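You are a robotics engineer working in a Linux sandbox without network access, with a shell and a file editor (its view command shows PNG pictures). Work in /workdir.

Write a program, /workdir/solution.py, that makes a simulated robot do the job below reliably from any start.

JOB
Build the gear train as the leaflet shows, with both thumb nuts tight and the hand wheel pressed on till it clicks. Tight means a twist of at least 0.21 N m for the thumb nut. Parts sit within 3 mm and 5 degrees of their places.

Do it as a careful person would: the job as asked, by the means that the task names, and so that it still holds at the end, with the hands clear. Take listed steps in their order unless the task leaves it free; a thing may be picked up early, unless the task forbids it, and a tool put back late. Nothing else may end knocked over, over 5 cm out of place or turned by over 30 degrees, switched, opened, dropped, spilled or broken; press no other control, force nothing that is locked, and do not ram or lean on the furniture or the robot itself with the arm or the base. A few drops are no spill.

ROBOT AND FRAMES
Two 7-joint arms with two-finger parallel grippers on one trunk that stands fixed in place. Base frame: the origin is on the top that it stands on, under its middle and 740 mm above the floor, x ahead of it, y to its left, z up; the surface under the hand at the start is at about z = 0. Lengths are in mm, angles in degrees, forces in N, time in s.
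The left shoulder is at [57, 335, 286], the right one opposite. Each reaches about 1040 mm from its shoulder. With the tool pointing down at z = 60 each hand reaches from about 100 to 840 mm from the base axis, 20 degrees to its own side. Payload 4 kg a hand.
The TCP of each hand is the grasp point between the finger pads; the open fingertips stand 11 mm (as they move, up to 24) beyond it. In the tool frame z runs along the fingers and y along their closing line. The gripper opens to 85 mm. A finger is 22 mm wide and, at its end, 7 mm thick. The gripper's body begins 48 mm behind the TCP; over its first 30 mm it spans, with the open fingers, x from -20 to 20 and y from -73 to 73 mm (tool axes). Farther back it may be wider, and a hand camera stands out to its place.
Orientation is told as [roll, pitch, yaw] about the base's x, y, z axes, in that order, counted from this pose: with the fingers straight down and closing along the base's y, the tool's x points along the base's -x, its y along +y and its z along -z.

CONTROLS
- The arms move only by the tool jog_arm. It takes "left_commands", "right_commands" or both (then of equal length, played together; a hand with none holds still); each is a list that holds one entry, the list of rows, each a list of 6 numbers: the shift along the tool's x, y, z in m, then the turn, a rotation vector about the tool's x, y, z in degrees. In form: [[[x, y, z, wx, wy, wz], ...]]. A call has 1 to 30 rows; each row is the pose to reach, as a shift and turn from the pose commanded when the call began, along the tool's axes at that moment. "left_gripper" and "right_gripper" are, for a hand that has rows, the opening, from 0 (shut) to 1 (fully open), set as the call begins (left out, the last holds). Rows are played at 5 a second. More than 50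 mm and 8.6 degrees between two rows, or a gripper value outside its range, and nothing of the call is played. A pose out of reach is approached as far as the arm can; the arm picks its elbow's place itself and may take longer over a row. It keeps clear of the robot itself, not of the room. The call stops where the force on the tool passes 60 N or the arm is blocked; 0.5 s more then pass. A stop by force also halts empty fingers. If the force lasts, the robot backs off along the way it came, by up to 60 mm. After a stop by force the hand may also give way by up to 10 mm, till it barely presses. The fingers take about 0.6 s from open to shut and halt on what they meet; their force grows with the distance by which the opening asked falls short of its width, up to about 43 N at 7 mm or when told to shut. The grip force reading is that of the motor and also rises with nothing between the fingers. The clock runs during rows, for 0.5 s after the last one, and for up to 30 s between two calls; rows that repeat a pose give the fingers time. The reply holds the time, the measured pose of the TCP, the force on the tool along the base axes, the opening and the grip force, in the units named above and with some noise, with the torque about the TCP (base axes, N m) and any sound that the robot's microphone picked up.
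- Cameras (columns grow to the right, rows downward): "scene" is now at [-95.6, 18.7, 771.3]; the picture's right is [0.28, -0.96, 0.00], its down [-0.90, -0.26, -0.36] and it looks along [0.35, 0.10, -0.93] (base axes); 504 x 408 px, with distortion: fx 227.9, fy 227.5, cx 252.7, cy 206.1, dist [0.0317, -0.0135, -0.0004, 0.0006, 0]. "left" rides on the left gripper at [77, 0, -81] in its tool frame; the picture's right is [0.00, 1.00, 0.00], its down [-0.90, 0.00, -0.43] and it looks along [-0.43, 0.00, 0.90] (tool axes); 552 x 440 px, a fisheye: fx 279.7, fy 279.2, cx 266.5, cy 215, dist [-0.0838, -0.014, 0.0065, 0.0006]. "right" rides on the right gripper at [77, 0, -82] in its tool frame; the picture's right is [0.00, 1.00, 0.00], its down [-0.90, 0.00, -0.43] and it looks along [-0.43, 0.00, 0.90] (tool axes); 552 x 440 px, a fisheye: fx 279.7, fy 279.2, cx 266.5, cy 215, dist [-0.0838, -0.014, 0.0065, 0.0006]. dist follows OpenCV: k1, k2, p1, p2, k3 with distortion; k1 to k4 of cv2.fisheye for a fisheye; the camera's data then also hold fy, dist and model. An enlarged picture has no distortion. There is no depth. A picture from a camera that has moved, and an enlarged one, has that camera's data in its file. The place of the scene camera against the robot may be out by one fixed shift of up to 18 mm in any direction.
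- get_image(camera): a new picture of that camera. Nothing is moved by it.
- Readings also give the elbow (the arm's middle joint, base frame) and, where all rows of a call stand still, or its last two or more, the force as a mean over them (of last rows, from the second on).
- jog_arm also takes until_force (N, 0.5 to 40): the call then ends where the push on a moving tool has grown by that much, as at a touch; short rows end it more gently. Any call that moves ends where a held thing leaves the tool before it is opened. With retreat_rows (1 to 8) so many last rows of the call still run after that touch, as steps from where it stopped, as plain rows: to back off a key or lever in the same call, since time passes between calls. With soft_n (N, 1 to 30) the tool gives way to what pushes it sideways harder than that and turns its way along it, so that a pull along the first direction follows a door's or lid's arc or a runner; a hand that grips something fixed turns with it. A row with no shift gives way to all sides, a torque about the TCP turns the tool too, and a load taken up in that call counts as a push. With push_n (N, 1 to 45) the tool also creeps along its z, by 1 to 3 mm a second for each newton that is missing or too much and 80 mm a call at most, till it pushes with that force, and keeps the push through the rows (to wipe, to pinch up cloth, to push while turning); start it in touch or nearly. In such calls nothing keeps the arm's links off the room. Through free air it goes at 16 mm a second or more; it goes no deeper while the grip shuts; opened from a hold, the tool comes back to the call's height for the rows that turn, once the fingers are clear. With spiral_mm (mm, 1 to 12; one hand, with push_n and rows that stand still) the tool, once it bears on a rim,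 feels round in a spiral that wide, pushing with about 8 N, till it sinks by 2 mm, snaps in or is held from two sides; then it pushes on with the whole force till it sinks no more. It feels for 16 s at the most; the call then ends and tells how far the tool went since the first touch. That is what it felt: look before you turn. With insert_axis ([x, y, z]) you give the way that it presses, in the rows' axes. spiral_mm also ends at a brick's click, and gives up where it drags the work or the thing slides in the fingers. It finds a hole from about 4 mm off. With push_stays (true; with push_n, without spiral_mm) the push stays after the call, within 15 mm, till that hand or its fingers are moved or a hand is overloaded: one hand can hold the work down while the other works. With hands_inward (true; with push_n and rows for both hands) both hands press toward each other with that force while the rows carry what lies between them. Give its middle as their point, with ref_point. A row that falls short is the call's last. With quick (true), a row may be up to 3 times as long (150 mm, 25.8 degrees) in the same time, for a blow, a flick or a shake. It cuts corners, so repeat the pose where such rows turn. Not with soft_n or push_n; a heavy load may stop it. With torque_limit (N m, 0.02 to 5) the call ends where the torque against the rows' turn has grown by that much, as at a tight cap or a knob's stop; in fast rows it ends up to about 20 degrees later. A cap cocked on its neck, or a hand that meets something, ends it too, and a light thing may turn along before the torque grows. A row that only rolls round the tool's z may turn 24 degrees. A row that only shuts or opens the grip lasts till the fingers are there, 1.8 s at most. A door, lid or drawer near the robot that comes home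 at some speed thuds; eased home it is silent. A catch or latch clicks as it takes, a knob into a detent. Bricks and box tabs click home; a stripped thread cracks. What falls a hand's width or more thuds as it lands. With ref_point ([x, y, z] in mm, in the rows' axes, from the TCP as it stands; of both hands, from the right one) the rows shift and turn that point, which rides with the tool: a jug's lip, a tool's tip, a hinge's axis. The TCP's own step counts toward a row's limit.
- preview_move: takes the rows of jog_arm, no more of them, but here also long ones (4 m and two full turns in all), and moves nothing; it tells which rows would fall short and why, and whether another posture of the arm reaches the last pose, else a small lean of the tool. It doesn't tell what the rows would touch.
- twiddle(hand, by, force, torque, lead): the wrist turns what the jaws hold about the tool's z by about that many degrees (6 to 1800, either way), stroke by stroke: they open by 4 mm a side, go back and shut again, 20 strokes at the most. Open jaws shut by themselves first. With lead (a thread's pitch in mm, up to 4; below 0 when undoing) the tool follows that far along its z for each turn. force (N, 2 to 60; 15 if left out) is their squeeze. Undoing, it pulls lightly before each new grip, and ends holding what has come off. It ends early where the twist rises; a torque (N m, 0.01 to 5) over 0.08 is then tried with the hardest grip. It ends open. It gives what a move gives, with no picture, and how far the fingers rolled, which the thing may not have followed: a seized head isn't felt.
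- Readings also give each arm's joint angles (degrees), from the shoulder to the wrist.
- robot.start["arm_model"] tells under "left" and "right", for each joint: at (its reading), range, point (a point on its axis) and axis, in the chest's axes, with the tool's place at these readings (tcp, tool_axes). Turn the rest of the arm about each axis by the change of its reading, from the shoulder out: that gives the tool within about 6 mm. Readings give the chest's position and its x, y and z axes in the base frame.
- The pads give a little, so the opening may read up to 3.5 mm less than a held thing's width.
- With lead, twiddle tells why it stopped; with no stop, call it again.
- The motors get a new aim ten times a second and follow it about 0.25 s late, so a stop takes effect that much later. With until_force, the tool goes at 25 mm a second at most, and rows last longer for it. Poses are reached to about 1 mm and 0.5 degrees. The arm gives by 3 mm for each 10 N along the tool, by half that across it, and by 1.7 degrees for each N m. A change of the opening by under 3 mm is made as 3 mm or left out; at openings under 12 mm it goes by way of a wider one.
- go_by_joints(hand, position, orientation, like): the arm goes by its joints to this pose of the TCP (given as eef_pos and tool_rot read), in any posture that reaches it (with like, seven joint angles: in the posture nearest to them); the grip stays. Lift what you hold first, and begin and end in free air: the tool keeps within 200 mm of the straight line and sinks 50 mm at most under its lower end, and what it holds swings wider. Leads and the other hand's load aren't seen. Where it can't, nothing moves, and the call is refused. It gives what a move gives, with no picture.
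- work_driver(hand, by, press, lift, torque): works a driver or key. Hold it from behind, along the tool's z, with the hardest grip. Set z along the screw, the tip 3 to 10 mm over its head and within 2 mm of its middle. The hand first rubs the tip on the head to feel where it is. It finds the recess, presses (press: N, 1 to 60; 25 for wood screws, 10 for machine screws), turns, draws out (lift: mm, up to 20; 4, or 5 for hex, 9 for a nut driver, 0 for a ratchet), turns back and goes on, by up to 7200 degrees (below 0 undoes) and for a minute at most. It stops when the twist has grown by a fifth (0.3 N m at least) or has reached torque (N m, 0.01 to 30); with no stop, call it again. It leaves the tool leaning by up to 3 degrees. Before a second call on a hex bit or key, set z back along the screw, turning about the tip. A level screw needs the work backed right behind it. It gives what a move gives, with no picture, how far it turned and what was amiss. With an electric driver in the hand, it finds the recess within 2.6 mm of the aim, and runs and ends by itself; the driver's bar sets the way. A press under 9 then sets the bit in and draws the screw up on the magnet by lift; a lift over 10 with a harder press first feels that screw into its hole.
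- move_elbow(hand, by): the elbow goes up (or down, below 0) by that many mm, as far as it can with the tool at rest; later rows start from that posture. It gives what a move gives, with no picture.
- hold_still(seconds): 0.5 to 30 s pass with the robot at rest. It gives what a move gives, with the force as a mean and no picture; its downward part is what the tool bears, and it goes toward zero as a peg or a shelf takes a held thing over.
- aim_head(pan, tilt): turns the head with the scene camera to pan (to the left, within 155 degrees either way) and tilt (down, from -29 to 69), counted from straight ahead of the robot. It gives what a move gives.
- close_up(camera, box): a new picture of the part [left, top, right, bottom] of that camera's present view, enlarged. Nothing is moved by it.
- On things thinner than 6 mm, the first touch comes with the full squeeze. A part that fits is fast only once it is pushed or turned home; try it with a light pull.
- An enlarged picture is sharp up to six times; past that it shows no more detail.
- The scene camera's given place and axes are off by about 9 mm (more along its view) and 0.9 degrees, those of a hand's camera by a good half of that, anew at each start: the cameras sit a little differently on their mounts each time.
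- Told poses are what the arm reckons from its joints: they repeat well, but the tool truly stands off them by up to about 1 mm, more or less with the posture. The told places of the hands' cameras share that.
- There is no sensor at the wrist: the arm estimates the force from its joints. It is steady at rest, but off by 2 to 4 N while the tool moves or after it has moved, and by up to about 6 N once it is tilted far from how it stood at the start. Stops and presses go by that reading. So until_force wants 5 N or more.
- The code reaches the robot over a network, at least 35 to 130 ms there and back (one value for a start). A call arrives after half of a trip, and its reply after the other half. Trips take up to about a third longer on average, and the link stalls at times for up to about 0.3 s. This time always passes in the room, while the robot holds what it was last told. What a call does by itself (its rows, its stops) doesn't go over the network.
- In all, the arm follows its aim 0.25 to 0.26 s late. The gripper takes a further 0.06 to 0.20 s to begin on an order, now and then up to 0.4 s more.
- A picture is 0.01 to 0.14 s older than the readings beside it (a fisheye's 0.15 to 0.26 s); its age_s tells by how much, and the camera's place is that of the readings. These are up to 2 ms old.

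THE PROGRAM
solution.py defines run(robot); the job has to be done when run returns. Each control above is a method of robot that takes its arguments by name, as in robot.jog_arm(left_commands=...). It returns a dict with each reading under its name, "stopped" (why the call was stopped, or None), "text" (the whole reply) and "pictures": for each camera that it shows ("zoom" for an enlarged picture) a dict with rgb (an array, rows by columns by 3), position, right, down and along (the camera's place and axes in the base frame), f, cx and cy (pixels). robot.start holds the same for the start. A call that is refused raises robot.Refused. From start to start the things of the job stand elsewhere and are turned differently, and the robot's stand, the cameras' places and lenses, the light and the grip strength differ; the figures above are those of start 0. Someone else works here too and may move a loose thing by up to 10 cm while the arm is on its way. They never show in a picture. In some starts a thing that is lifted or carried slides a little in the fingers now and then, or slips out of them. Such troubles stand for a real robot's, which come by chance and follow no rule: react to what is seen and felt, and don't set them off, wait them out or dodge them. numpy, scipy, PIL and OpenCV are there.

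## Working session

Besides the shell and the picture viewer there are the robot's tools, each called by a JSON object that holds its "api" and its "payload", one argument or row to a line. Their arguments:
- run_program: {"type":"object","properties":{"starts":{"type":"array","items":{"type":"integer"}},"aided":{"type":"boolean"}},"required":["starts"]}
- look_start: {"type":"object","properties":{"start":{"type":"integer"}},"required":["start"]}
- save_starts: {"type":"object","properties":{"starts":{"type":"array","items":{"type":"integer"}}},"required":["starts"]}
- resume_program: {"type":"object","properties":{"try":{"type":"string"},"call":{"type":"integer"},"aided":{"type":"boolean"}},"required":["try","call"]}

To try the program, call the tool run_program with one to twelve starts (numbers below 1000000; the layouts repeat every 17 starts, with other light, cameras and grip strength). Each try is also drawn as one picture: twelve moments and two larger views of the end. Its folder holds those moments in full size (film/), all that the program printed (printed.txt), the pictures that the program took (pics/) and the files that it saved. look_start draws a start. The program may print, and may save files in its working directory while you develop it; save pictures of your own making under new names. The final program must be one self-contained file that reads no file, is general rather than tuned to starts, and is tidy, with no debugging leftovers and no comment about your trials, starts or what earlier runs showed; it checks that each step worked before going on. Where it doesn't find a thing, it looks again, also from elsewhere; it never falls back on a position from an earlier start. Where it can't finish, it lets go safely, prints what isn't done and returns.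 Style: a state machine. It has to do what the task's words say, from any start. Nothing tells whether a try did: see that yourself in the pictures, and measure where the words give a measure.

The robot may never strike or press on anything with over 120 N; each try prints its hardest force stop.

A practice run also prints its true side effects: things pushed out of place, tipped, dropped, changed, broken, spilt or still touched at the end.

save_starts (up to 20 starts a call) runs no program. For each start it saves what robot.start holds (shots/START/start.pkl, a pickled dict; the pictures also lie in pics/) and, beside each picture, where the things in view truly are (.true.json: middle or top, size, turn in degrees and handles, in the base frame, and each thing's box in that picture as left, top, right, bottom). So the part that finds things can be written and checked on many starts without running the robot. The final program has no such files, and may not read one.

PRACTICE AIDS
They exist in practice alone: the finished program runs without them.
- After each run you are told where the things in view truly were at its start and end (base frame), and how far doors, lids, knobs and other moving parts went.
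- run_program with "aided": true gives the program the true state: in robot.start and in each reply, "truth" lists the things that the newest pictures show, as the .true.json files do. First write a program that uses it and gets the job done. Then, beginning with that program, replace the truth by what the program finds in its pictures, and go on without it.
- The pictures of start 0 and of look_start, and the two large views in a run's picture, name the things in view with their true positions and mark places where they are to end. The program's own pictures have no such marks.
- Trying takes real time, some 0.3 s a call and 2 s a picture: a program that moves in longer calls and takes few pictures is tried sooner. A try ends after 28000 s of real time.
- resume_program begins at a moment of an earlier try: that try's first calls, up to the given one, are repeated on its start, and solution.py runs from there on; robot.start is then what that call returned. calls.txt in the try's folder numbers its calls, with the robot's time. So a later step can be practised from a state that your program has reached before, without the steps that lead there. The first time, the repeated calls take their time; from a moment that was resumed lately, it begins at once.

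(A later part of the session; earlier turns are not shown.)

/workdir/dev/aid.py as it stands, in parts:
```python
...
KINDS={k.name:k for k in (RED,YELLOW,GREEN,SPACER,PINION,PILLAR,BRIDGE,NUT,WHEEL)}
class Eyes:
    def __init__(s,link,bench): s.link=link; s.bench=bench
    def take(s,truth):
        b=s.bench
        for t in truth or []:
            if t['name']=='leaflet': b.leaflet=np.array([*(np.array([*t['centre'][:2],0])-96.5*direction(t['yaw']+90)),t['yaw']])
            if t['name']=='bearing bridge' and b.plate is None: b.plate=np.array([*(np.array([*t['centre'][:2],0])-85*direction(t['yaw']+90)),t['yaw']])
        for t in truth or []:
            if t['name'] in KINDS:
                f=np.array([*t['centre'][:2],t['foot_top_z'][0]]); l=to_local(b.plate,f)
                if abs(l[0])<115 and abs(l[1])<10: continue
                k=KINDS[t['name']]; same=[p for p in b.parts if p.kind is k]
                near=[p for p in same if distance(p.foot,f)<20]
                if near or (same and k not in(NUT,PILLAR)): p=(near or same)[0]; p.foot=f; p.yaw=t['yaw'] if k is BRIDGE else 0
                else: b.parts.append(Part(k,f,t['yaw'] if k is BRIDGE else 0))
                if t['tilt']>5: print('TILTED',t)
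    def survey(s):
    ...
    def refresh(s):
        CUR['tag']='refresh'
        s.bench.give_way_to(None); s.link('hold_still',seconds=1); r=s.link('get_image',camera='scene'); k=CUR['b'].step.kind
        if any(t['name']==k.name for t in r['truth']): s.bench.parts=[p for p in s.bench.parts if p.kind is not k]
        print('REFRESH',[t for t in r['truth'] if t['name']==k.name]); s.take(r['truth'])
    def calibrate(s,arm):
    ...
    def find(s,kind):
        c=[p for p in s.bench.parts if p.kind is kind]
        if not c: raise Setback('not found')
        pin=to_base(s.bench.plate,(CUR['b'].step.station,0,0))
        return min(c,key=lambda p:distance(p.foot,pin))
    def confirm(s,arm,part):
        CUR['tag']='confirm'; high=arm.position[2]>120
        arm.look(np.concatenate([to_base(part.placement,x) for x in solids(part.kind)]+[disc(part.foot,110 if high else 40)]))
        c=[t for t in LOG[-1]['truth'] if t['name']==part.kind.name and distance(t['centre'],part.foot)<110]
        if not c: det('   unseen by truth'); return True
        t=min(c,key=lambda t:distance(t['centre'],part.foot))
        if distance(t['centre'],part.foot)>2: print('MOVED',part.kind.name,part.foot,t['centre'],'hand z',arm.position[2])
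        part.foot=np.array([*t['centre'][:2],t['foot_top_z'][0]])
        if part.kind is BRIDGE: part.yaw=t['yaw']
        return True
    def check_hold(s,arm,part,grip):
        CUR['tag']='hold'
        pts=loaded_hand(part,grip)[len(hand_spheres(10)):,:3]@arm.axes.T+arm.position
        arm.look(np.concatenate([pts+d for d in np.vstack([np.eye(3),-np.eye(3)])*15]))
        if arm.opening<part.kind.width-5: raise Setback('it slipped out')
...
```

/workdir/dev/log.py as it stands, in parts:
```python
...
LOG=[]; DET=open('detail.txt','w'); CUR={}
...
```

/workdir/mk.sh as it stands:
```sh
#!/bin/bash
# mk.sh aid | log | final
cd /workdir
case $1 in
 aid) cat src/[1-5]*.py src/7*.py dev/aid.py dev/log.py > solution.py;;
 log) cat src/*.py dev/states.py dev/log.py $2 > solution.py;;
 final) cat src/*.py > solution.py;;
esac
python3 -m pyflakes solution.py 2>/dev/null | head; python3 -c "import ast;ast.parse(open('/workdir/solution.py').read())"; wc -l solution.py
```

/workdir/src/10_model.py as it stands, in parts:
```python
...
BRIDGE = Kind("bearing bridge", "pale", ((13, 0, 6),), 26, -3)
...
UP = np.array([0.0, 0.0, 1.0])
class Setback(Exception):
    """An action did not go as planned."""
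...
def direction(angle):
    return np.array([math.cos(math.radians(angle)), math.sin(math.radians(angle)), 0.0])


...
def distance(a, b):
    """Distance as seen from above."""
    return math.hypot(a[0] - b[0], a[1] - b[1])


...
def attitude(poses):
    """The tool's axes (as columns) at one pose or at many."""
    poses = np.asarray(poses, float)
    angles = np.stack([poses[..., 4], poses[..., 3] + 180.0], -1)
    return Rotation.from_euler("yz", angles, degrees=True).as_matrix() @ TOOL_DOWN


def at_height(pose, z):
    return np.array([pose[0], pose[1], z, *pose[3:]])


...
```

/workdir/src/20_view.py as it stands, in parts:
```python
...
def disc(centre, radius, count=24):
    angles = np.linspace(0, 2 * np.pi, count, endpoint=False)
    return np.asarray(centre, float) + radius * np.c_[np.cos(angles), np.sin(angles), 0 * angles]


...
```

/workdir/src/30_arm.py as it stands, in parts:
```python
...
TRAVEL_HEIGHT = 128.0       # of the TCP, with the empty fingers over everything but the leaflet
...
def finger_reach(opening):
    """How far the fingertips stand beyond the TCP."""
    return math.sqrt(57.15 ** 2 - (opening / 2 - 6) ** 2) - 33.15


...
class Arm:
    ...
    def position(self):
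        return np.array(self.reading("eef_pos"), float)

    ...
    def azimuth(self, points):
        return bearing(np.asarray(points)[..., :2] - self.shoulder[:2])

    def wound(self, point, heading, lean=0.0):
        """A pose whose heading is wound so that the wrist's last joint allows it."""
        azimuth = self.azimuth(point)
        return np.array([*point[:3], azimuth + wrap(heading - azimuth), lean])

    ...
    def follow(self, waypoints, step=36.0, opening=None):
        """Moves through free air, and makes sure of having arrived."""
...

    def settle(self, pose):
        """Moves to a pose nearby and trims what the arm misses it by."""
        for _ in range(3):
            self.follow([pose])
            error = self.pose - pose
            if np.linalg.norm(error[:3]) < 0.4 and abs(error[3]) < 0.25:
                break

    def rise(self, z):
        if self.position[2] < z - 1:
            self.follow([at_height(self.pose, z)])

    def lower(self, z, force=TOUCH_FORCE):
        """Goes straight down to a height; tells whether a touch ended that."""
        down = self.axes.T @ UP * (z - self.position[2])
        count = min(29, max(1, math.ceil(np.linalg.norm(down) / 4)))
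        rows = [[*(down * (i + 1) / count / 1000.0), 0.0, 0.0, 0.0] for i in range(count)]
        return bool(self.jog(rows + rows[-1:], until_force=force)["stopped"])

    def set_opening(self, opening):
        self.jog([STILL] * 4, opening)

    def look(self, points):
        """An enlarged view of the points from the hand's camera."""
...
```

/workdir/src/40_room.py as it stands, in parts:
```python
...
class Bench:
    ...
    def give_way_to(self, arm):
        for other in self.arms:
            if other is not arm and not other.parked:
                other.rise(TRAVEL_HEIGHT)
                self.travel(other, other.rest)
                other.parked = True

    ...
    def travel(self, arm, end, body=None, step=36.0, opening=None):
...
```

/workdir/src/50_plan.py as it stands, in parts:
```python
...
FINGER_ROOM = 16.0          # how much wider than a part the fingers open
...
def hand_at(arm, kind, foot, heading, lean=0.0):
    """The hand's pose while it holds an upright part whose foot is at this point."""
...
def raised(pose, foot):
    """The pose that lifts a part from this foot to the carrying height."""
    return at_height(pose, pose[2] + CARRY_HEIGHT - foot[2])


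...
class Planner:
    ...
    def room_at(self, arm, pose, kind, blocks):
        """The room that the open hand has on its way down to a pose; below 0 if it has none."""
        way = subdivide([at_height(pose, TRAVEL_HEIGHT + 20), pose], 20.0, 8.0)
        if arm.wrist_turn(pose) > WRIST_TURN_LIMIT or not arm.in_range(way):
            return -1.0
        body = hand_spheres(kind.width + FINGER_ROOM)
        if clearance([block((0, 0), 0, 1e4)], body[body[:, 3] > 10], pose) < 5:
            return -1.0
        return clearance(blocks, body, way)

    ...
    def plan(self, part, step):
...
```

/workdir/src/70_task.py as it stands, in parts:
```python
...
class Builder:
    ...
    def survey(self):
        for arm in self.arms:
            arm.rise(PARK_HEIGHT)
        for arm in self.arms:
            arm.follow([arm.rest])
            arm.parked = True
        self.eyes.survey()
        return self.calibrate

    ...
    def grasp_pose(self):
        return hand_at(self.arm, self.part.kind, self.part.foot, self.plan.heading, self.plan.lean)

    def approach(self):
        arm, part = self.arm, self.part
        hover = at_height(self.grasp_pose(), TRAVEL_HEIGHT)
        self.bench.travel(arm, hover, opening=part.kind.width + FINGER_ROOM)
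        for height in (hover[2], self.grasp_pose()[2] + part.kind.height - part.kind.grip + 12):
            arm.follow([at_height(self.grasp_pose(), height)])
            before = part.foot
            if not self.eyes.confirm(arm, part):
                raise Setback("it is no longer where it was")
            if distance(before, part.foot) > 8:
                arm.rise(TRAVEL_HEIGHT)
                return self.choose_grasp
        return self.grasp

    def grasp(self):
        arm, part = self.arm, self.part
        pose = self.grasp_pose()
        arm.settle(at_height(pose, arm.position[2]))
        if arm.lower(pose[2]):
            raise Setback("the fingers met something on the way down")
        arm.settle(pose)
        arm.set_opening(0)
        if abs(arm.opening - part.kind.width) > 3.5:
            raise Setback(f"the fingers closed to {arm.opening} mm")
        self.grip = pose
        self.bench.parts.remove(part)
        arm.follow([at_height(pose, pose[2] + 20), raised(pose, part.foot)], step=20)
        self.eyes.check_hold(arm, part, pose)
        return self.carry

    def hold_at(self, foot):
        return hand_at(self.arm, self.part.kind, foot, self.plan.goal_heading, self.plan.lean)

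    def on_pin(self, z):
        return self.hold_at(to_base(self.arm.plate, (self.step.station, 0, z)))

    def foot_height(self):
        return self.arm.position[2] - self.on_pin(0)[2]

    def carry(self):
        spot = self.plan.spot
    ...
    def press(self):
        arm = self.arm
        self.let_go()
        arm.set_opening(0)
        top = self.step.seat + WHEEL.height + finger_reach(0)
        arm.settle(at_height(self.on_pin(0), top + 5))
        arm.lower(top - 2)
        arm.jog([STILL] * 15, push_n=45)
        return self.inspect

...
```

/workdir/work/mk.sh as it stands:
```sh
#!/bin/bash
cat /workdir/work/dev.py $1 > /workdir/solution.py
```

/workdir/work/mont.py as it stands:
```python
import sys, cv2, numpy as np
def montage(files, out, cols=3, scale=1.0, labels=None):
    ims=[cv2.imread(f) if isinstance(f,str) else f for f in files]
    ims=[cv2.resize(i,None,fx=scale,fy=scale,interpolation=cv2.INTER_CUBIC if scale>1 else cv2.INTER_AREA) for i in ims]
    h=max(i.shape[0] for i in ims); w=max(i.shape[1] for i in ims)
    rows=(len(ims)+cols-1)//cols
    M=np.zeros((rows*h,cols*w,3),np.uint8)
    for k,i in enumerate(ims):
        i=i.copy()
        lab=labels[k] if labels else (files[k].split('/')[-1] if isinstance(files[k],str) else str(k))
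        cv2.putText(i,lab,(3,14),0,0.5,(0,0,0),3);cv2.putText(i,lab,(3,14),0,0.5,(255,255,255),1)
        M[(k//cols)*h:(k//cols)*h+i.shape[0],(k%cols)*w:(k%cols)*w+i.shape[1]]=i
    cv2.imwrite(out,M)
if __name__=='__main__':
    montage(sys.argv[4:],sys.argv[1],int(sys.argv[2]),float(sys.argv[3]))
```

View /workdir/work/m.png

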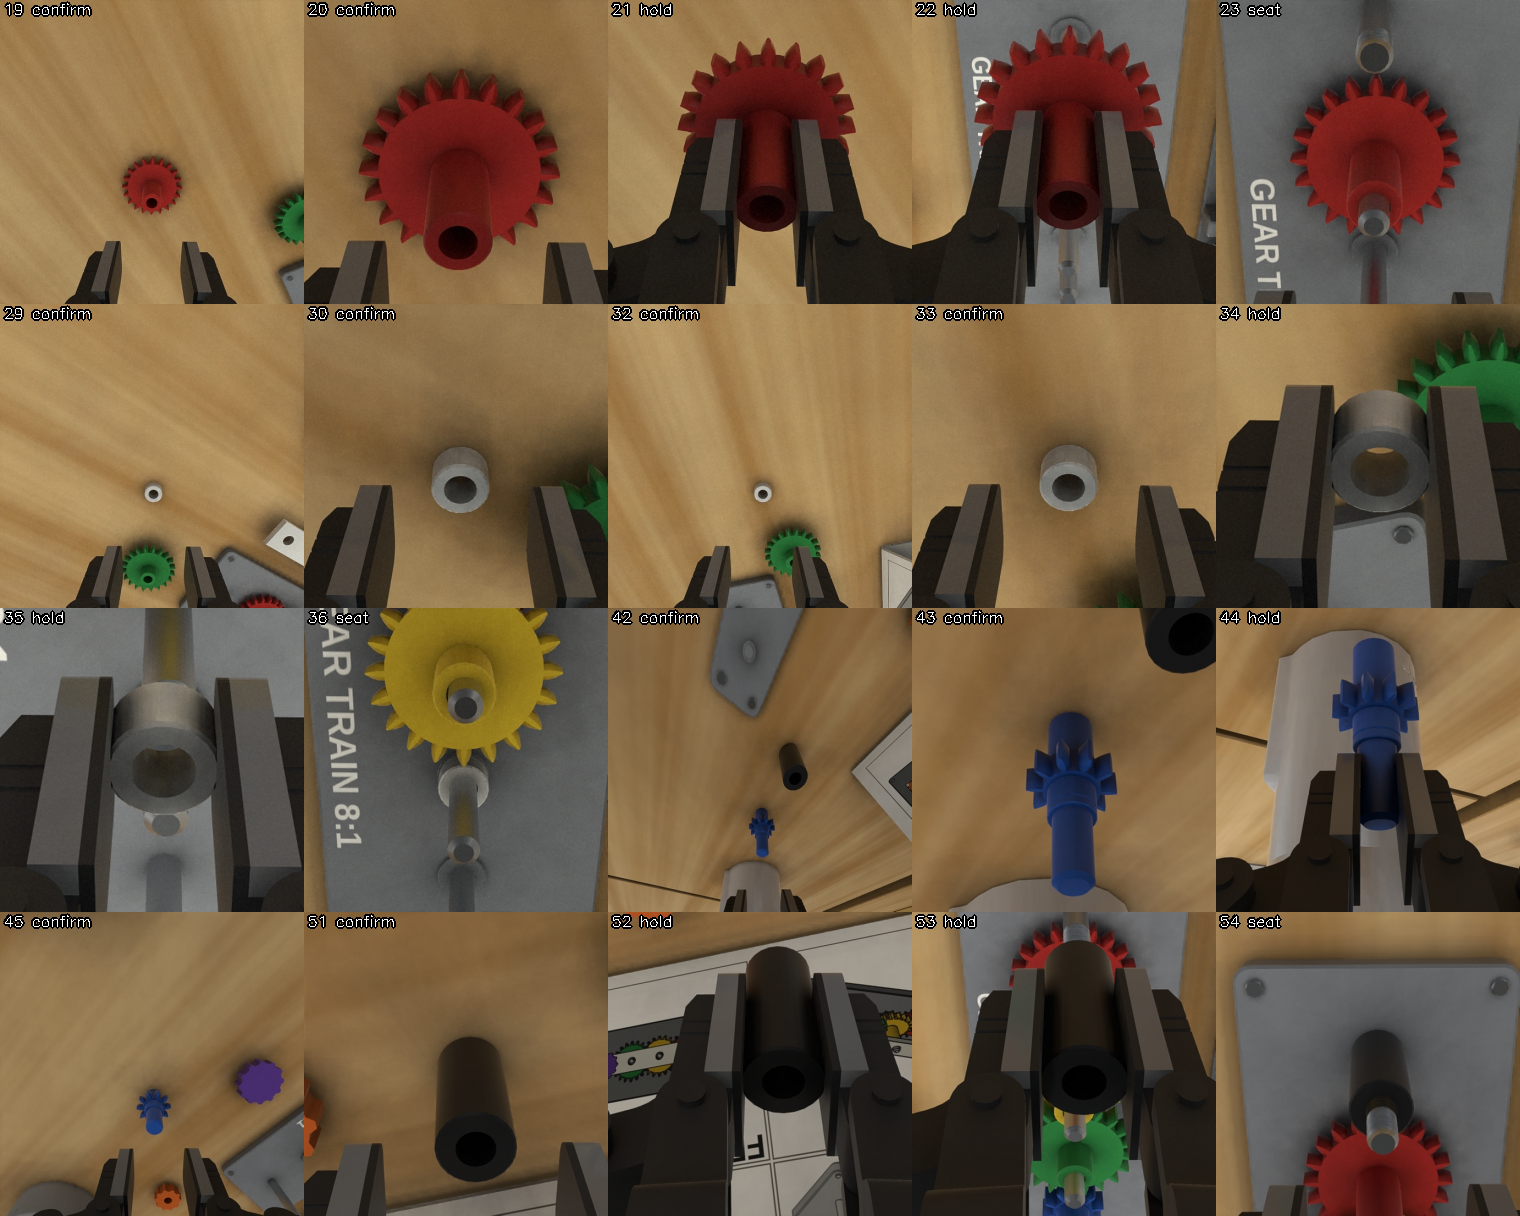

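{"api": "save_starts", "payload": {
  "starts": [17,18,19,20,21,22,23,24,25,26,27,28,31,33,34,35,36,37,38,39]
}}

```text
start 17: the simulator could not run this start; take another
shots/18: start.pkl, pics/000_scene.true.json, pics/000_right.true.json, pics/000_left.true.json
shots/19: start.pkl, pics/000_scene.true.json, pics/000_right.true.json, pics/000_left.true.json
shots/20: start.pkl, pics/000_scene.true.json, pics/000_right.true.json, pics/000_left.true.json
shots/21: start.pkl, pics/000_scene.true.json, pics/000_right.true.json, pics/000_left.true.json
shots/22: start.pkl, pics/000_scene.true.json, pics/000_right.true.json, pics/000_left.true.json
shots/23: start.pkl, pics/000_scene.true.json, pics/000_right.true.json, pics/000_left.true.json
shots/24: start.pkl, pics/000_scene.true.json, pics/000_right.true.json, pics/000_left.true.json
shots/25: start.pkl, pics/000_scene.true.json, pics/000_right.true.json, pics/000_left.true.json
start 26: the simulator could not run this start; take another
shots/27: start.pkl, pics/000_scene.true.json, pics/000_right.true.json, pics/000_left.true.json
shots/28: start.pkl, pics/000_scene.true.json, pics/000_right.true.json, pics/000_left.true.json
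shots/31: start.pkl, pics/000_scene.true.json, pics/000_right.true.json, pics/000_left.true.json
shots/33: start.pkl, pics/000_scene.true.json, pics/000_right.true.json, pics/000_left.true.json
shots/34: start.pkl, pics/000_scene.true.json, pics/000_right.true.json, pics/000_left.true.json
shots/35: start.pkl, pics/000_scene.true.json, pics/000_right.true.json, pics/000_left.true.json
shots/36: start.pkl, pics/000_scene.true.json, pics/000_right.true.json, pics/000_left.true.json
shots/37: start.pkl, pics/000_scene.true.json, pics/000_right.true.json, pics/000_left.true.json
shots/38: start.pkl, pics/000_scene.true.json, pics/000_right.true.json, pics/000_left.true.json
shots/39: start.pkl, pics/000_scene.true.json, pics/000_right.true.json, pics/000_left.true.json
```

```bash
cd /workdir; cat > work/col.py <<'E'
import json,glob,cv2,numpy as np,collections
np.set_printoptions(precision=2,suppress=True,linewidth=200)
D=collections.defaultdict(list)
for f in sorted(glob.glob('shots/*/pics/000_scene.true.json')):
    j=json.load(open(f)); L=j if isinstance(j,list) else j.get('things',j)
    im=cv2.imread(f.replace('.true.json','.png'))[...,::-1].astype(float)
    key=[k for k in L[0] if 'box' in k][0]
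    b=[t for t in L if t['name']=='bearing bridge'][0][key]; cx,cy=int((b[0]+b[2])/2),int((b[1]+b[3])/2)
    reg=im[max(0,cy-30):cy+50,max(0,cx-70):cx+70].reshape(-1,3)
    w=(reg[:,0]-reg[:,2])/reg.sum(1); wood=np.median(reg[(w>np.percentile(w,50))&(w<np.percentile(w,92))],0)
    D['wood'].append(wood)
    for t in L:
        l,tp,r,bt=[int(round(x)) for x in t[key]]; P=im[max(tp,0):bt+1,max(l,0):r+1].reshape(-1,3)
        if len(P)<4 or 'heat' in t['name'] or 'plier' in t['name']: continue
        q=P/wood; c=q/q.sum(1,keepdims=True); d=np.linalg.norm(c-1/3,axis=1)
        if 'pillar' in t['name']: d=-q.sum(1)
        if t['name'] in('leaflet','bearing bridge'): d=q[:,2]
        D[t['name']].append(np.median(q[d>=np.percentile(d,88)],0))
        if t['name']=='leaflet': D['white'].append(D['leaflet'][-1]*wood)
W=np.array(D['wood']); print('wood',W.min(0),W.max(0)); print(np.c_[W,np.array(D['white'])].round()[:12])
for k,v in D.items():
    v=np.array(v); c=v/v.sum(1,keepdims=True)
    print(k.ljust(15),len(v),'med',np.median(c,0),'p5',np.percentile(c,5,0),'p95',np.percentile(c,95,0),'bright',np.percentile(v.mean(1),[5,50,95]))
E
python3 work/col.py
```

```text
Traceback (most recent call last):
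  File "/workdir/work/col.py", line 13, in <module>
    l,tp,r,bt=[int(round(x)) for x in t[key]]; P=im[max(tp,0):bt+1,max(l,0):r+1].reshape(-1,3)
                                      ~^^^^^
KeyError: 'box'
```

```bash
cd /workdir; sed -i "s/    for t in L:/    for t in [t for t in L if 'box' in t]:/" work/col.py; python3 work/col.py; python3 - <<'E'
import json
for s in (1,18,35,3,20,37):
    L=json.load(open(f'/workdir/shots/{s}/pics/000_scene.true.json'))
    print(s,[(t['name'][:4],t['centre'][:2]) for t in L if 'centre' in t][:7])
E
```

```text
wood [nan nan nan] [nan nan nan]
[[173. 134.  88. 210. 197. 191.]
 [180. 139.  86. 252. 239. 215.]
 [156. 130.  85. 185. 187. 180.]
 [149. 120.  79. 192. 192. 184.]
 [149. 118.  81. 227. 221. 218.]
 [190. 156. 101. 240. 236. 218.]
 [177. 151. 109. 209. 215. 220.]
 [ nan  nan  nan  nan  nan  nan]
 [131. 102.  67. 167. 163. 156.]
 [145. 118.  79. 183. 184. 179.]
 [167. 135.  88. 194. 190. 181.]
 [120.  99.  66. 175. 179. 175.]]
wood            35 med [nan nan nan] p5 [nan nan nan] p95 [nan nan nan] bright [nan nan nan]
red gear        35 med [nan nan nan] p5 [nan nan nan] p95 [nan nan nan] bright [nan nan nan]
yellow gear     33 med [nan nan nan] p5 [nan nan nan] p95 [nan nan nan] bright [nan nan nan]
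green gear      35 med [nan nan nan] p5 [nan nan nan] p95 [nan nan nan] bright [nan nan nan]
blue pinion     35 med [nan nan nan] p5 [nan nan nan] p95 [nan nan nan] bright [nan nan nan]
long pillar     67 med [nan nan nan] p5 [nan nan nan] p95 [nan nan nan] bright [nan nan nan]
bearing bridge  35 med [nan nan nan] p5 [nan nan nan] p95 [nan nan nan] bright [nan nan nan]
thumb nut       68 med [nan nan nan] p5 [nan nan nan] p95 [nan nan nan] bright [nan nan nan]
hand wheel      35 med [nan nan nan] p5 [nan nan nan] p95 [nan nan nan] bright [nan nan nan]
leaflet         35 med [nan nan nan] p5 [nan nan nan] p95 [nan nan nan] bright [nan nan nan]
white           35 med [nan nan nan] p5 [nan nan nan] p95 [nan nan nan] bright [nan nan nan]
short spacer    1 med [0.27 0.31 0.42] p5 [0.27 0.31 0.42] p95 [0.27 0.31 0.42] bright [0.86 0.86 0.86]
1 []
18 []
35 []
3 []
20 []
37 []/workdir/work/col.py:15: RuntimeWarning: invalid value encountered in divide
  q=P/wood; c=q/q.sum(1,keepdims=True); d=np.linalg.norm(c-1/3,axis=1)
/workdir/work/col.py:10: RuntimeWarning: invalid value encountered in divide
  w=(reg[:,0]-reg[:,2])/reg.sum(1); wood=np.median(reg[(w>np.percentile(w,50))&(w<np.percentile(w,92))],0)
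numpy/_core/fromnumeric.py:3860: RuntimeWarning: Mean of empty slice.
  return _methods._mean(a, axis=axis, dtype=dtype,
numpy/_core/_methods.py:136: RuntimeWarning: invalid value encountered in divide
  ret = um.true_divide(
```

```bash
cd /workdir; sed -i "s#/reg.sum(1)#/(reg.sum(1)+1)#; s#q=P/wood;#q=(P+1)/wood;#" work/col.py; python3 work/col.py | tail -13; python3 - <<'E'
import json
for s in (1,18,35,3,20,37):
    L=json.load(open(f'/workdir/shots/{s}/pics/000_scene.true.json'))
    print(s,[(t['name'][:4],t.get('middle',t.get('centre',[0,0]))[:2]) for t in L][:7])
print(L[0])
E
python3 work/mont.py work/m.png 4 0.75 $(for s in 18 19 20 21 22 23 24 25 27 28 31 33; do echo shots/$s/pics/000_scene.png; done)
```

```text
 [120.  99.  66. 176. 180. 176.]]
wood            35 med [0.43 0.35 0.22] p5 [0.41 0.34 0.21] p95 [0.45 0.35 0.25] bright [107.23 122.67 146.67]
red gear        35 med [0.58 0.19 0.22] p5 [0.55 0.18 0.15] p95 [0.64 0.22 0.25] bright [0.31 0.4  0.47]
yellow gear     33 med [0.42 0.42 0.15] p5 [0.41 0.42 0.12] p95 [0.45 0.44 0.18] bright [0.57 0.68 0.85]
green gear      35 med [0.15 0.49 0.37] p5 [0.14 0.48 0.36] p95 [0.15 0.5  0.38] bright [0.46 0.51 0.55]
blue pinion     35 med [0.13 0.23 0.64] p5 [0.12 0.22 0.61] p95 [0.15 0.24 0.66] bright [0.52 0.65 0.81]
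long pillar     67 med [0.43 0.36 0.21] p5 [0.32 0.31 0.05] p95 [0.55 0.41 0.36] bright [0.08 0.13 0.18]
bearing bridge  35 med [0.24 0.3  0.45] p5 [0.24 0.3  0.45] p95 [0.25 0.31 0.46] bright [1.67 1.75 1.81]
thumb nut       68 med [0.51 0.31 0.18] p5 [0.47 0.3  0.08] p95 [0.6  0.33 0.22] bright [0.37 0.56 0.7 ]
hand wheel      35 med [0.21 0.17 0.62] p5 [0.2  0.17 0.61] p95 [0.22 0.18 0.63] bright [0.84 0.88 0.92]
leaflet         35 med [0.25 0.3  0.45] p5 [0.24 0.3  0.44] p95 [0.25 0.31 0.45] bright [1.55 1.71 2.02]
white           35 med [0.34 0.34 0.32] p5 [0.33 0.33 0.3 ] p95 [0.36 0.34 0.34] bright [167.23 201.67 247.6 ]
short spacer    1 med [0.27 0.31 0.42] p5 [0.27 0.31 0.42] p95 [0.27 0.31 0.42] bright [0.87 0.87 0.87]Traceback (most recent call last):
  File "<stdin>", line 4, in <module>
TypeError: string indices must be integers, not 'str'
```

View /workdir/work/m.png

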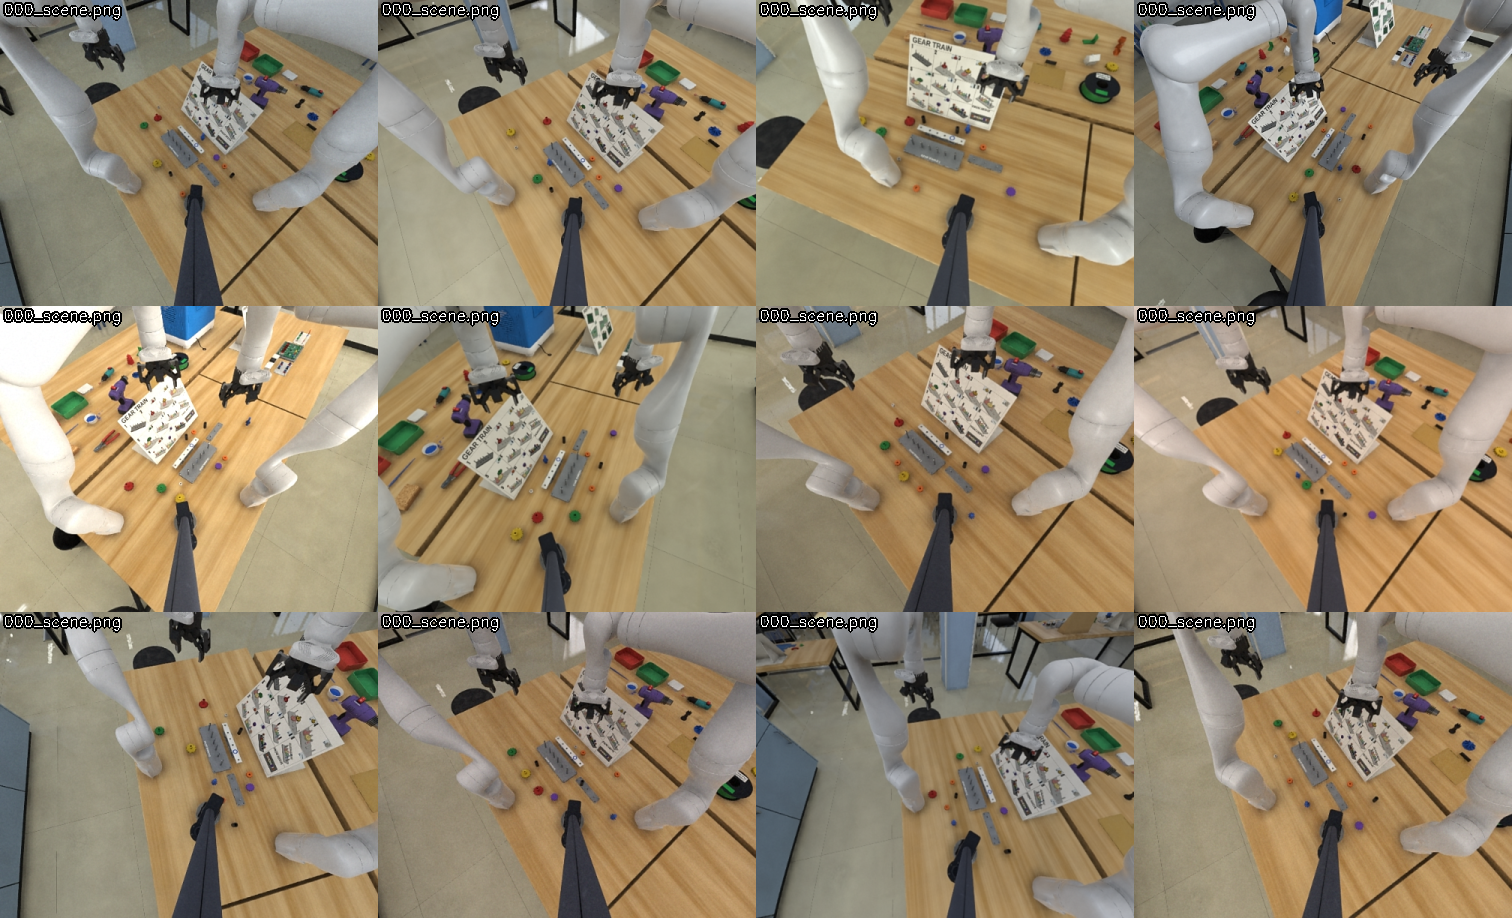

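```bash
cd /workdir; python3 - <<'E'
s=open('src/30_arm.py').read()
a=s.index("    def settle"); b=s.index("    def rise")
s=s[:a]+'''    def settle(self, pose):
        """Moves to a pose nearby and trims what the arm misses it by."""
        self.follow([pose])
        for _ in range(2):
            error = pose - self.pose
            if math.hypot(*error[:2]) > 0.6 or abs(error[3]) > 0.3:
                self.follow([self.pose + 0.6 * error])

'''+s[b:]
open('src/30_arm.py','w').write(s)
s=open('src/70_task.py').read()
a=s.index("    def approach"); b=s.index("    def on_pin")
s=s[:a]+'''    def approach(self):
        arm, part = self.arm, self.part
        hover = at_height(self.grasp_pose(), TRAVEL_HEIGHT)
        self.bench.travel(arm, hover, opening=part.kind.width + FINGER_ROOM)
        near = max(part.foot[2] + part.kind.height + 12, 48) + finger_reach(part.kind.width)
        for height in (None, near):
            if height:
                arm.follow([at_height(self.grasp_pose(), TRAVEL_HEIGHT - 5)])
                if arm.lower(height):
                    raise Setback("the fingers met something on the way down")
            before = part.foot
            if not self.eyes.confirm(arm, part):
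                raise Setback("it is no longer where it was")
            blocks = self.bench.blocks(without=part)
            if (distance(before, part.foot) > 25
                    or self.planner.room_at(arm, self.grasp_pose(), part.kind, blocks) < -1):
                arm.rise(TRAVEL_HEIGHT)
                return self.choose_grasp
        return self.grasp

    def grasp(self):
        arm, part = self.arm, self.part
        pose = self.grasp_pose()
        arm.settle(at_height(pose, arm.position[2]))
        if arm.lower(pose[2]):
            raise Setback("the fingers met something on the way down")
        self.miss = (arm.position - pose[:3]) @ arm.axes * (1, 0, 1)
        arm.set_opening(0)
        if abs(arm.opening - part.kind.width) > 3.5:
            raise Setback(f"the fingers closed to {arm.opening} mm")
        self.grip = pose
        self.bench.parts.remove(part)
        arm.follow([raised(pose, part.foot)], step=20)
        self.eyes.check_hold(arm, part, pose)
        return self.carry

    def hold_at(self, foot):
        pose = hand_at(self.arm, self.part.kind, foot, self.plan.goal_heading, self.plan.lean)
        pose[:3] += attitude(pose) @ self.miss
        return pose

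'''+s[b:]
s=s.replace("""        arm.settle(at_height(self.on_pin(0), top + 5))""","""        self.miss = np.zeros(3)
        arm.settle(at_height(self.on_pin(0), top + 5))""")
s=s.replace("""        for arm in self.arms:
            if not arm.parked:
                if self.grip is not None:
                    arm.set_opening(self.part.kind.width + FINGER_ROOM)
                arm.rise(TRAVEL_HEIGHT)""","""        for arm in self.arms:
            if not arm.parked:
                arm.set_opening(self.part.kind.width + FINGER_ROOM)
                arm.rise(TRAVEL_HEIGHT)""")
open('src/70_task.py','w').write(s)
s=open('src/50_plan.py').read()
s=s.replace("return -1.0","return -math.inf")
open('src/50_plan.py','w').write(s)
s=open('dev/aid.py').read()
s=s.replace("disc(part.foot,110 if high else 40)]))","disc(part.foot,110 if high else 75)]))")
s=s.replace("        if part.kind is BRIDGE: part.yaw=t['yaw']\n","        if part.kind is BRIDGE: part.yaw=t['yaw']\n        s.take(LOG[-1]['truth'])\n")
s=s.replace("                if near or (same","                if not near: print('NEW/MOVED',t['name'],t['centre']) if CUR['tag']!='survey' else 0\n                if near or (same")
s=s.replace("""        if not c: raise Setback('not found')
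""","""        if not c: raise Setback('not found')
        if s.tilted is not None:
            CUR['tag']='lying'; f=s.tilted; arm=min(s.bench.arms,key=lambda a:abs(distance(a.shoulder,f)-470))
            for turn in (-90,0,90):
                h=arm.azimuth(f)+turn; s.bench.give_way_to(arm); s.bench.travel(arm,arm.wound(f*(1,1,0)+10*direction(h)+128*UP,h),opening=85); arm.look(disc(f,70))
            CUR['b'].tries=9; raise Setback('lying')
""").replace("print('TILTED',t)","print('TILTED',t['name'],t['centre'],t['tilt']); s.tilted=f").replace("class Eyes:\n","class Eyes:\n    tilted=None\n")
s=s.replace("print('REFRESH',[t for t in r['truth'] if t['name']==k.name]); ","")
open('dev/aid.py','w').write(s)
E
./mk.sh aid
```

```text
994 solution.py
```

{"api": "run_program", "payload": {
  "starts": [22,20,27,28],
  "aided": true
}}

```text
start 22: the program ran to its end; ended at 373 s after 282 calls; force stops 0; side effects: none; picture: runs/014_start22/film.png
truly, at the start (base frame, mm): red gear middle [225.0, 259.0, 20.0], turned 138.0 degrees; yellow gear middle [111.0, 8.0, 20.0], turned -75.0 degrees; green gear middle [180.0, 93.0, 15.0], turned 11.0 degrees; short spacer middle [188.0, -6.0, 5.0], turned 22.0 degrees; blue pinion middle [494.0, -470.0, 32.0], turned 149.0 degrees; long pillar middle [461.0, -84.0, 21.0], turned 92.0 degrees; long pillar middle [526.0, -210.0, 21.0], turned -161.0 degrees; bearing bridge middle [361.0, -64.0, 19.0], turned -45.0 degrees; thumb nut middle [497.0, -135.0, 8.0], turned 6.0 degrees; thumb nut middle [289.0, -270.0, 8.0], turned -140.0 degrees; hand wheel middle [246.0, -221.0, 11.0], turned 92.0 degrees; leaflet middle [540.0, 28.0, 133.0], turned -44.0 degrees; cordless heat gun power switch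 middle [738.0, 270.0, 195.0], turned to -12.0 degrees (shut -12.0, open 12.0)
truly, at the end (base frame, mm): red gear middle [262.0, -85.0, 32.0], turned -161.0 degrees; yellow gear middle [288.0, -111.0, 32.0], turned -175.0 degrees; green gear middle [313.0, -136.0, 37.0], turned -107.0 degrees; short spacer middle [313.0, -136.0, 17.0], turned 57.0 degrees; blue pinion middle [339.0, -162.0, 44.0], turned 131.0 degrees; long pillar middle [231.0, -55.0, 31.0], turned -25.0 degrees; long pillar middle [370.0, -193.0, 31.0], turned 140.0 degrees; bearing bridge middle [361.0, -64.0, 19.0], turned -45.0 degrees; thumb nut middle [497.0, -135.0, 8.0], turned 6.0 degrees; thumb nut middle [289.0, -270.0, 8.0], turned -140.0 degrees; hand wheel middle [246.0, -221.0, 11.0], turned 92.0 degrees
truly, parts that move: cordless heat gun power switch turns from -12 (shut) to 12 (open) degrees: -12 at the start, -12 to -12 on the way, -12 at the end
bearing bridge: no arm can take the bearing bridge
NEW/MOVED bearing bridge [361.0, -64.0, 19.0]
bearing bridge: no arm can take the bearing bridge
NEW/MOVED bearing bridge [361.0, -64.0, 19.0]
bearing bridge: no arm can take the bearing bridge
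Not done: bearing bridge, thumb nut, thumb nut, hand wheel

start 20: the program ran to its end; ended at 230 s after 260 calls; force stops 0; side effects: gt yellow is still touched; picture: runs/014_start20/film.png
truly, at the start (base frame, mm): red gear middle [329.0, 368.0, 20.0], turned -55.0 degrees; yellow gear middle [243.0, 577.0, 20.0], turned -163.0 degrees; green gear middle [226.0, 460.0, 15.0], turned -154.0 degrees; short spacer middle [138.0, 327.0, 5.0], turned -103.0 degrees; blue pinion middle [373.0, 96.0, 32.0], turned -89.0 degrees; long pillar middle [354.0, 305.0, 21.0], turned -85.0 degrees; long pillar middle [357.0, 140.0, 21.0], turned -163.0 degrees; bearing bridge middle [310.0, 200.0, 19.0], turned -90.0 degrees; thumb nut middle [48.0, 201.0, 8.0], turned -26.0 degrees; thumb nut middle [322.0, 6.0, 8.0], turned -162.0 degrees; hand wheel middle [171.0, -153.0, 11.0], turned -86.0 degrees; leaflet middle [510.0, 215.0, 133.0], turned -89.0 degrees
truly, at the end (base frame, mm): red gear middle [225.0, 254.0, 32.0], turned -39.0 degrees; yellow gear middle [115.0, 645.0, 314.0], turned -140.0 degrees; green gear middle [226.0, 460.0, 15.0], turned -154.0 degrees; short spacer middle [138.0, 327.0, 5.0], turned -103.0 degrees; blue pinion middle [373.0, 96.0, 32.0], turned -89.0 degrees; long pillar middle [354.0, 305.0, 21.0], turned -85.0 degrees; long pillar middle [357.0, 140.0, 21.0], turned -163.0 degrees; bearing bridge middle [310.0, 200.0, 19.0], turned -90.0 degrees; thumb nut middle [48.0, 201.0, 8.0], turned -26.0 degrees; thumb nut middle [322.0, 6.0, 8.0], turned -162.0 degrees; hand wheel middle [171.0, -153.0, 11.0], turned -86.0 degrees; stepper driver middle [104.0, -770.0, 16.0], turned -90.0 degrees; stepper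 driver middle [156.0, -795.0, 16.0], turned 90.0 degrees; fan bridge middle [222.0, -805.0, 24.0], turned -90.0 degrees; stepper driver middle [104.0, -820.0, 16.0], turned 90.0 degrees; stepper driver middle [156.0, -845.0, 16.0], turned -90.0 degrees
relay red gear right 10.0
relay yellow gear left 0.0
yellow gear: no clear way for the left arm
NEW/MOVED yellow gear [240.0, 576.0, 20.0]
relay yellow gear left 0.0
yellow gear: no clear way for the left arm
NEW/MOVED yellow gear [240.0, 576.0, 20.0]
relay yellow gear left 0.0
yellow gear: no clear way for the left arm
Not done: yellow gear, short spacer, green gear, blue pinion, long pillar, long pillar, bearing bridge, thumb nut, thumb nut, hand wheel

start 27: the program ran to its end; ended at 409 s after 327 calls; force stops 0; side effects: none; picture: runs/014_start27/film.png
truly, at the start (base frame, mm): red gear middle [502.0, 298.0, 20.0], turned 93.0 degrees; yellow gear middle [233.0, 219.0, 20.0], turned -130.0 degrees; green gear middle [238.0, 407.0, 15.0], turned -33.0 degrees; short spacer middle [498.0, 159.0, 5.0], turned 54.0 degrees; blue pinion middle [136.0, 41.0, 32.0], turned 164.0 degrees; long pillar middle [437.0, 53.0, 21.0], turned -146.0 degrees; long pillar middle [18.0, -114.0, 21.0], turned 17.0 degrees; bearing bridge middle [361.0, 64.0, 19.0], turned -135.0 degrees; thumb nut middle [254.0, -81.0, 8.0], turned -105.0 degrees; thumb nut middle [87.0, -27.0, 8.0], turned 71.0 degrees; hand wheel middle [199.0, -107.0, 11.0], turned 41.0 degrees; leaflet middle [501.0, -77.0, 133.0], turned -135.0 degrees
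truly, at the end (base frame, mm): red gear middle [339.0, 162.0, 32.0], turned 140.0 degrees; yellow gear middle [314.0, 136.0, 32.0], turned -141.0 degrees; green gear middle [288.0, 111.0, 37.0], turned -52.0 degrees; short spacer middle [288.0, 111.0, 17.0], turned 56.0 degrees; blue pinion middle [262.0, 86.0, 44.0], turned 146.0 degrees; long pillar middle [370.0, 193.0, 31.0], turned 139.0 degrees; long pillar middle [231.0, 54.0, 31.0], turned 2.0 degrees; bearing bridge middle [361.0, 64.0, 19.0], turned -135.0 degrees; thumb nut middle [254.0, -81.0, 8.0], turned -105.0 degrees; thumb nut middle [87.0, -27.0, 8.0], turned 71.0 degrees; hand wheel middle [199.0, -107.0, 11.0], turned 41.0 degrees; filament spool middle [283.0, -735.0, 33.0], turned 45.0 degrees
MOVED red gear [502. 298.   0.] [474.0, 354.0, 20.0] hand z 76.3
relay green gear right 20.0
MOVED green gear [237.3 315.    0. ] [238.0, 317.0, 15.0] hand z 127.4
bearing bridge: no arm can take the bearing bridge
NEW/MOVED bearing bridge [361.0, 64.0, 19.0]
bearing bridge: no arm can take the bearing bridge
NEW/MOVED bearing bridge [361.0, 64.0, 19.0]
bearing bridge: no arm can take the bearing bridge
Not done: bearing bridge, thumb nut, thumb nut, hand wheel

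start 28: the program ran to its end; ended at 422 s after 373 calls; force stops 0; side effects: none; picture: runs/014_start28/film.png
truly, at the start (base frame, mm): red gear middle [122.0, 182.0, 20.0], turned 4.0 degrees; yellow gear middle [198.0, 262.0, 20.0], turned -30.0 degrees; green gear middle [313.0, 367.0, 15.0], turned -124.0 degrees; short spacer middle [400.0, 30.0, 5.0], turned 129.0 degrees; blue pinion middle [43.0, -180.0, 32.0], turned -162.0 degrees; long pillar middle [258.0, 217.0, 21.0], turned -69.0 degrees; long pillar middle [184.0, -25.0, 27.0], turned -92.0 degrees; bearing bridge middle [361.0, 64.0, 19.0], turned -135.0 degrees; thumb nut middle [365.0, -15.0, 8.0], turned -70.0 degrees; thumb nut middle [263.0, -201.0, 8.0], turned 24.0 degrees; hand wheel middle [98.0, 98.0, 11.0], turned -178.0 degrees; leaflet middle [514.0, -68.0, 133.0], turned -134.0 degrees; cordless heat gun power switch middle [694.0, -314.0, 195.0], turned to -12.0 degrees (shut -12.0, open 12.0)
truly, at the end (base frame, mm): red gear middle [339.0, 162.0, 32.0], turned -26.0 degrees; yellow gear middle [313.0, 137.0, 32.0], turned -65.0 degrees; green gear middle [288.0, 111.0, 37.0], turned -90.0 degrees; short spacer middle [288.0, 111.0, 17.0], turned 54.0 degrees; blue pinion middle [263.0, 86.0, 44.0], turned 150.0 degrees; long pillar middle [292.0, 253.0, 8.0], turned -8.0 degrees; long pillar middle [184.0, -25.0, 27.0], turned -92.0 degrees; bearing bridge middle [361.0, 64.0, 19.0], turned -135.0 degrees; thumb nut middle [365.0, -15.0, 8.0], turned -70.0 degrees; thumb nut middle [263.0, -201.0, 8.0], turned 24.0 degrees; hand wheel middle [98.0, 98.0, 11.0], turned -178.0 degrees; filament spool middle [283.0, -735.0, 33.0], turned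 45.0 degrees
truly, parts that move: cordless heat gun power switch turns from -12 (shut) to 12 (open) degrees: -12 at the start, -12 to -12 on the way, -12 at the end
relay blue pinion right -20.0
long pillar: the right arm was stopped in row 5 (right hand): the held thing left the tool; the commanded pose is now the measured one
NEW/MOVED long pillar [292.0, 253.0, 8.0]
TILTED long pillar [292.0, 253.0, 8.0] 90
NEW/MOVED long pillar [184.0, -25.0, 27.0]
long pillar: lying
Not done: long pillar, long pillar, bearing bridge, thumb nut, thumb nut, hand wheel
```

```bash
cd /workdir; for d in runs/013*; do echo $d; grep -c preview $d/detail.txt; grep -E 'SLIDE|SETBACK|END' $d/detail.txt | cut -c1-220; done
```

```text
runs/013*grep: runs/013*/detail.txt: No such file or directory
grep: runs/013*/detail.txt: No such file or directory
```

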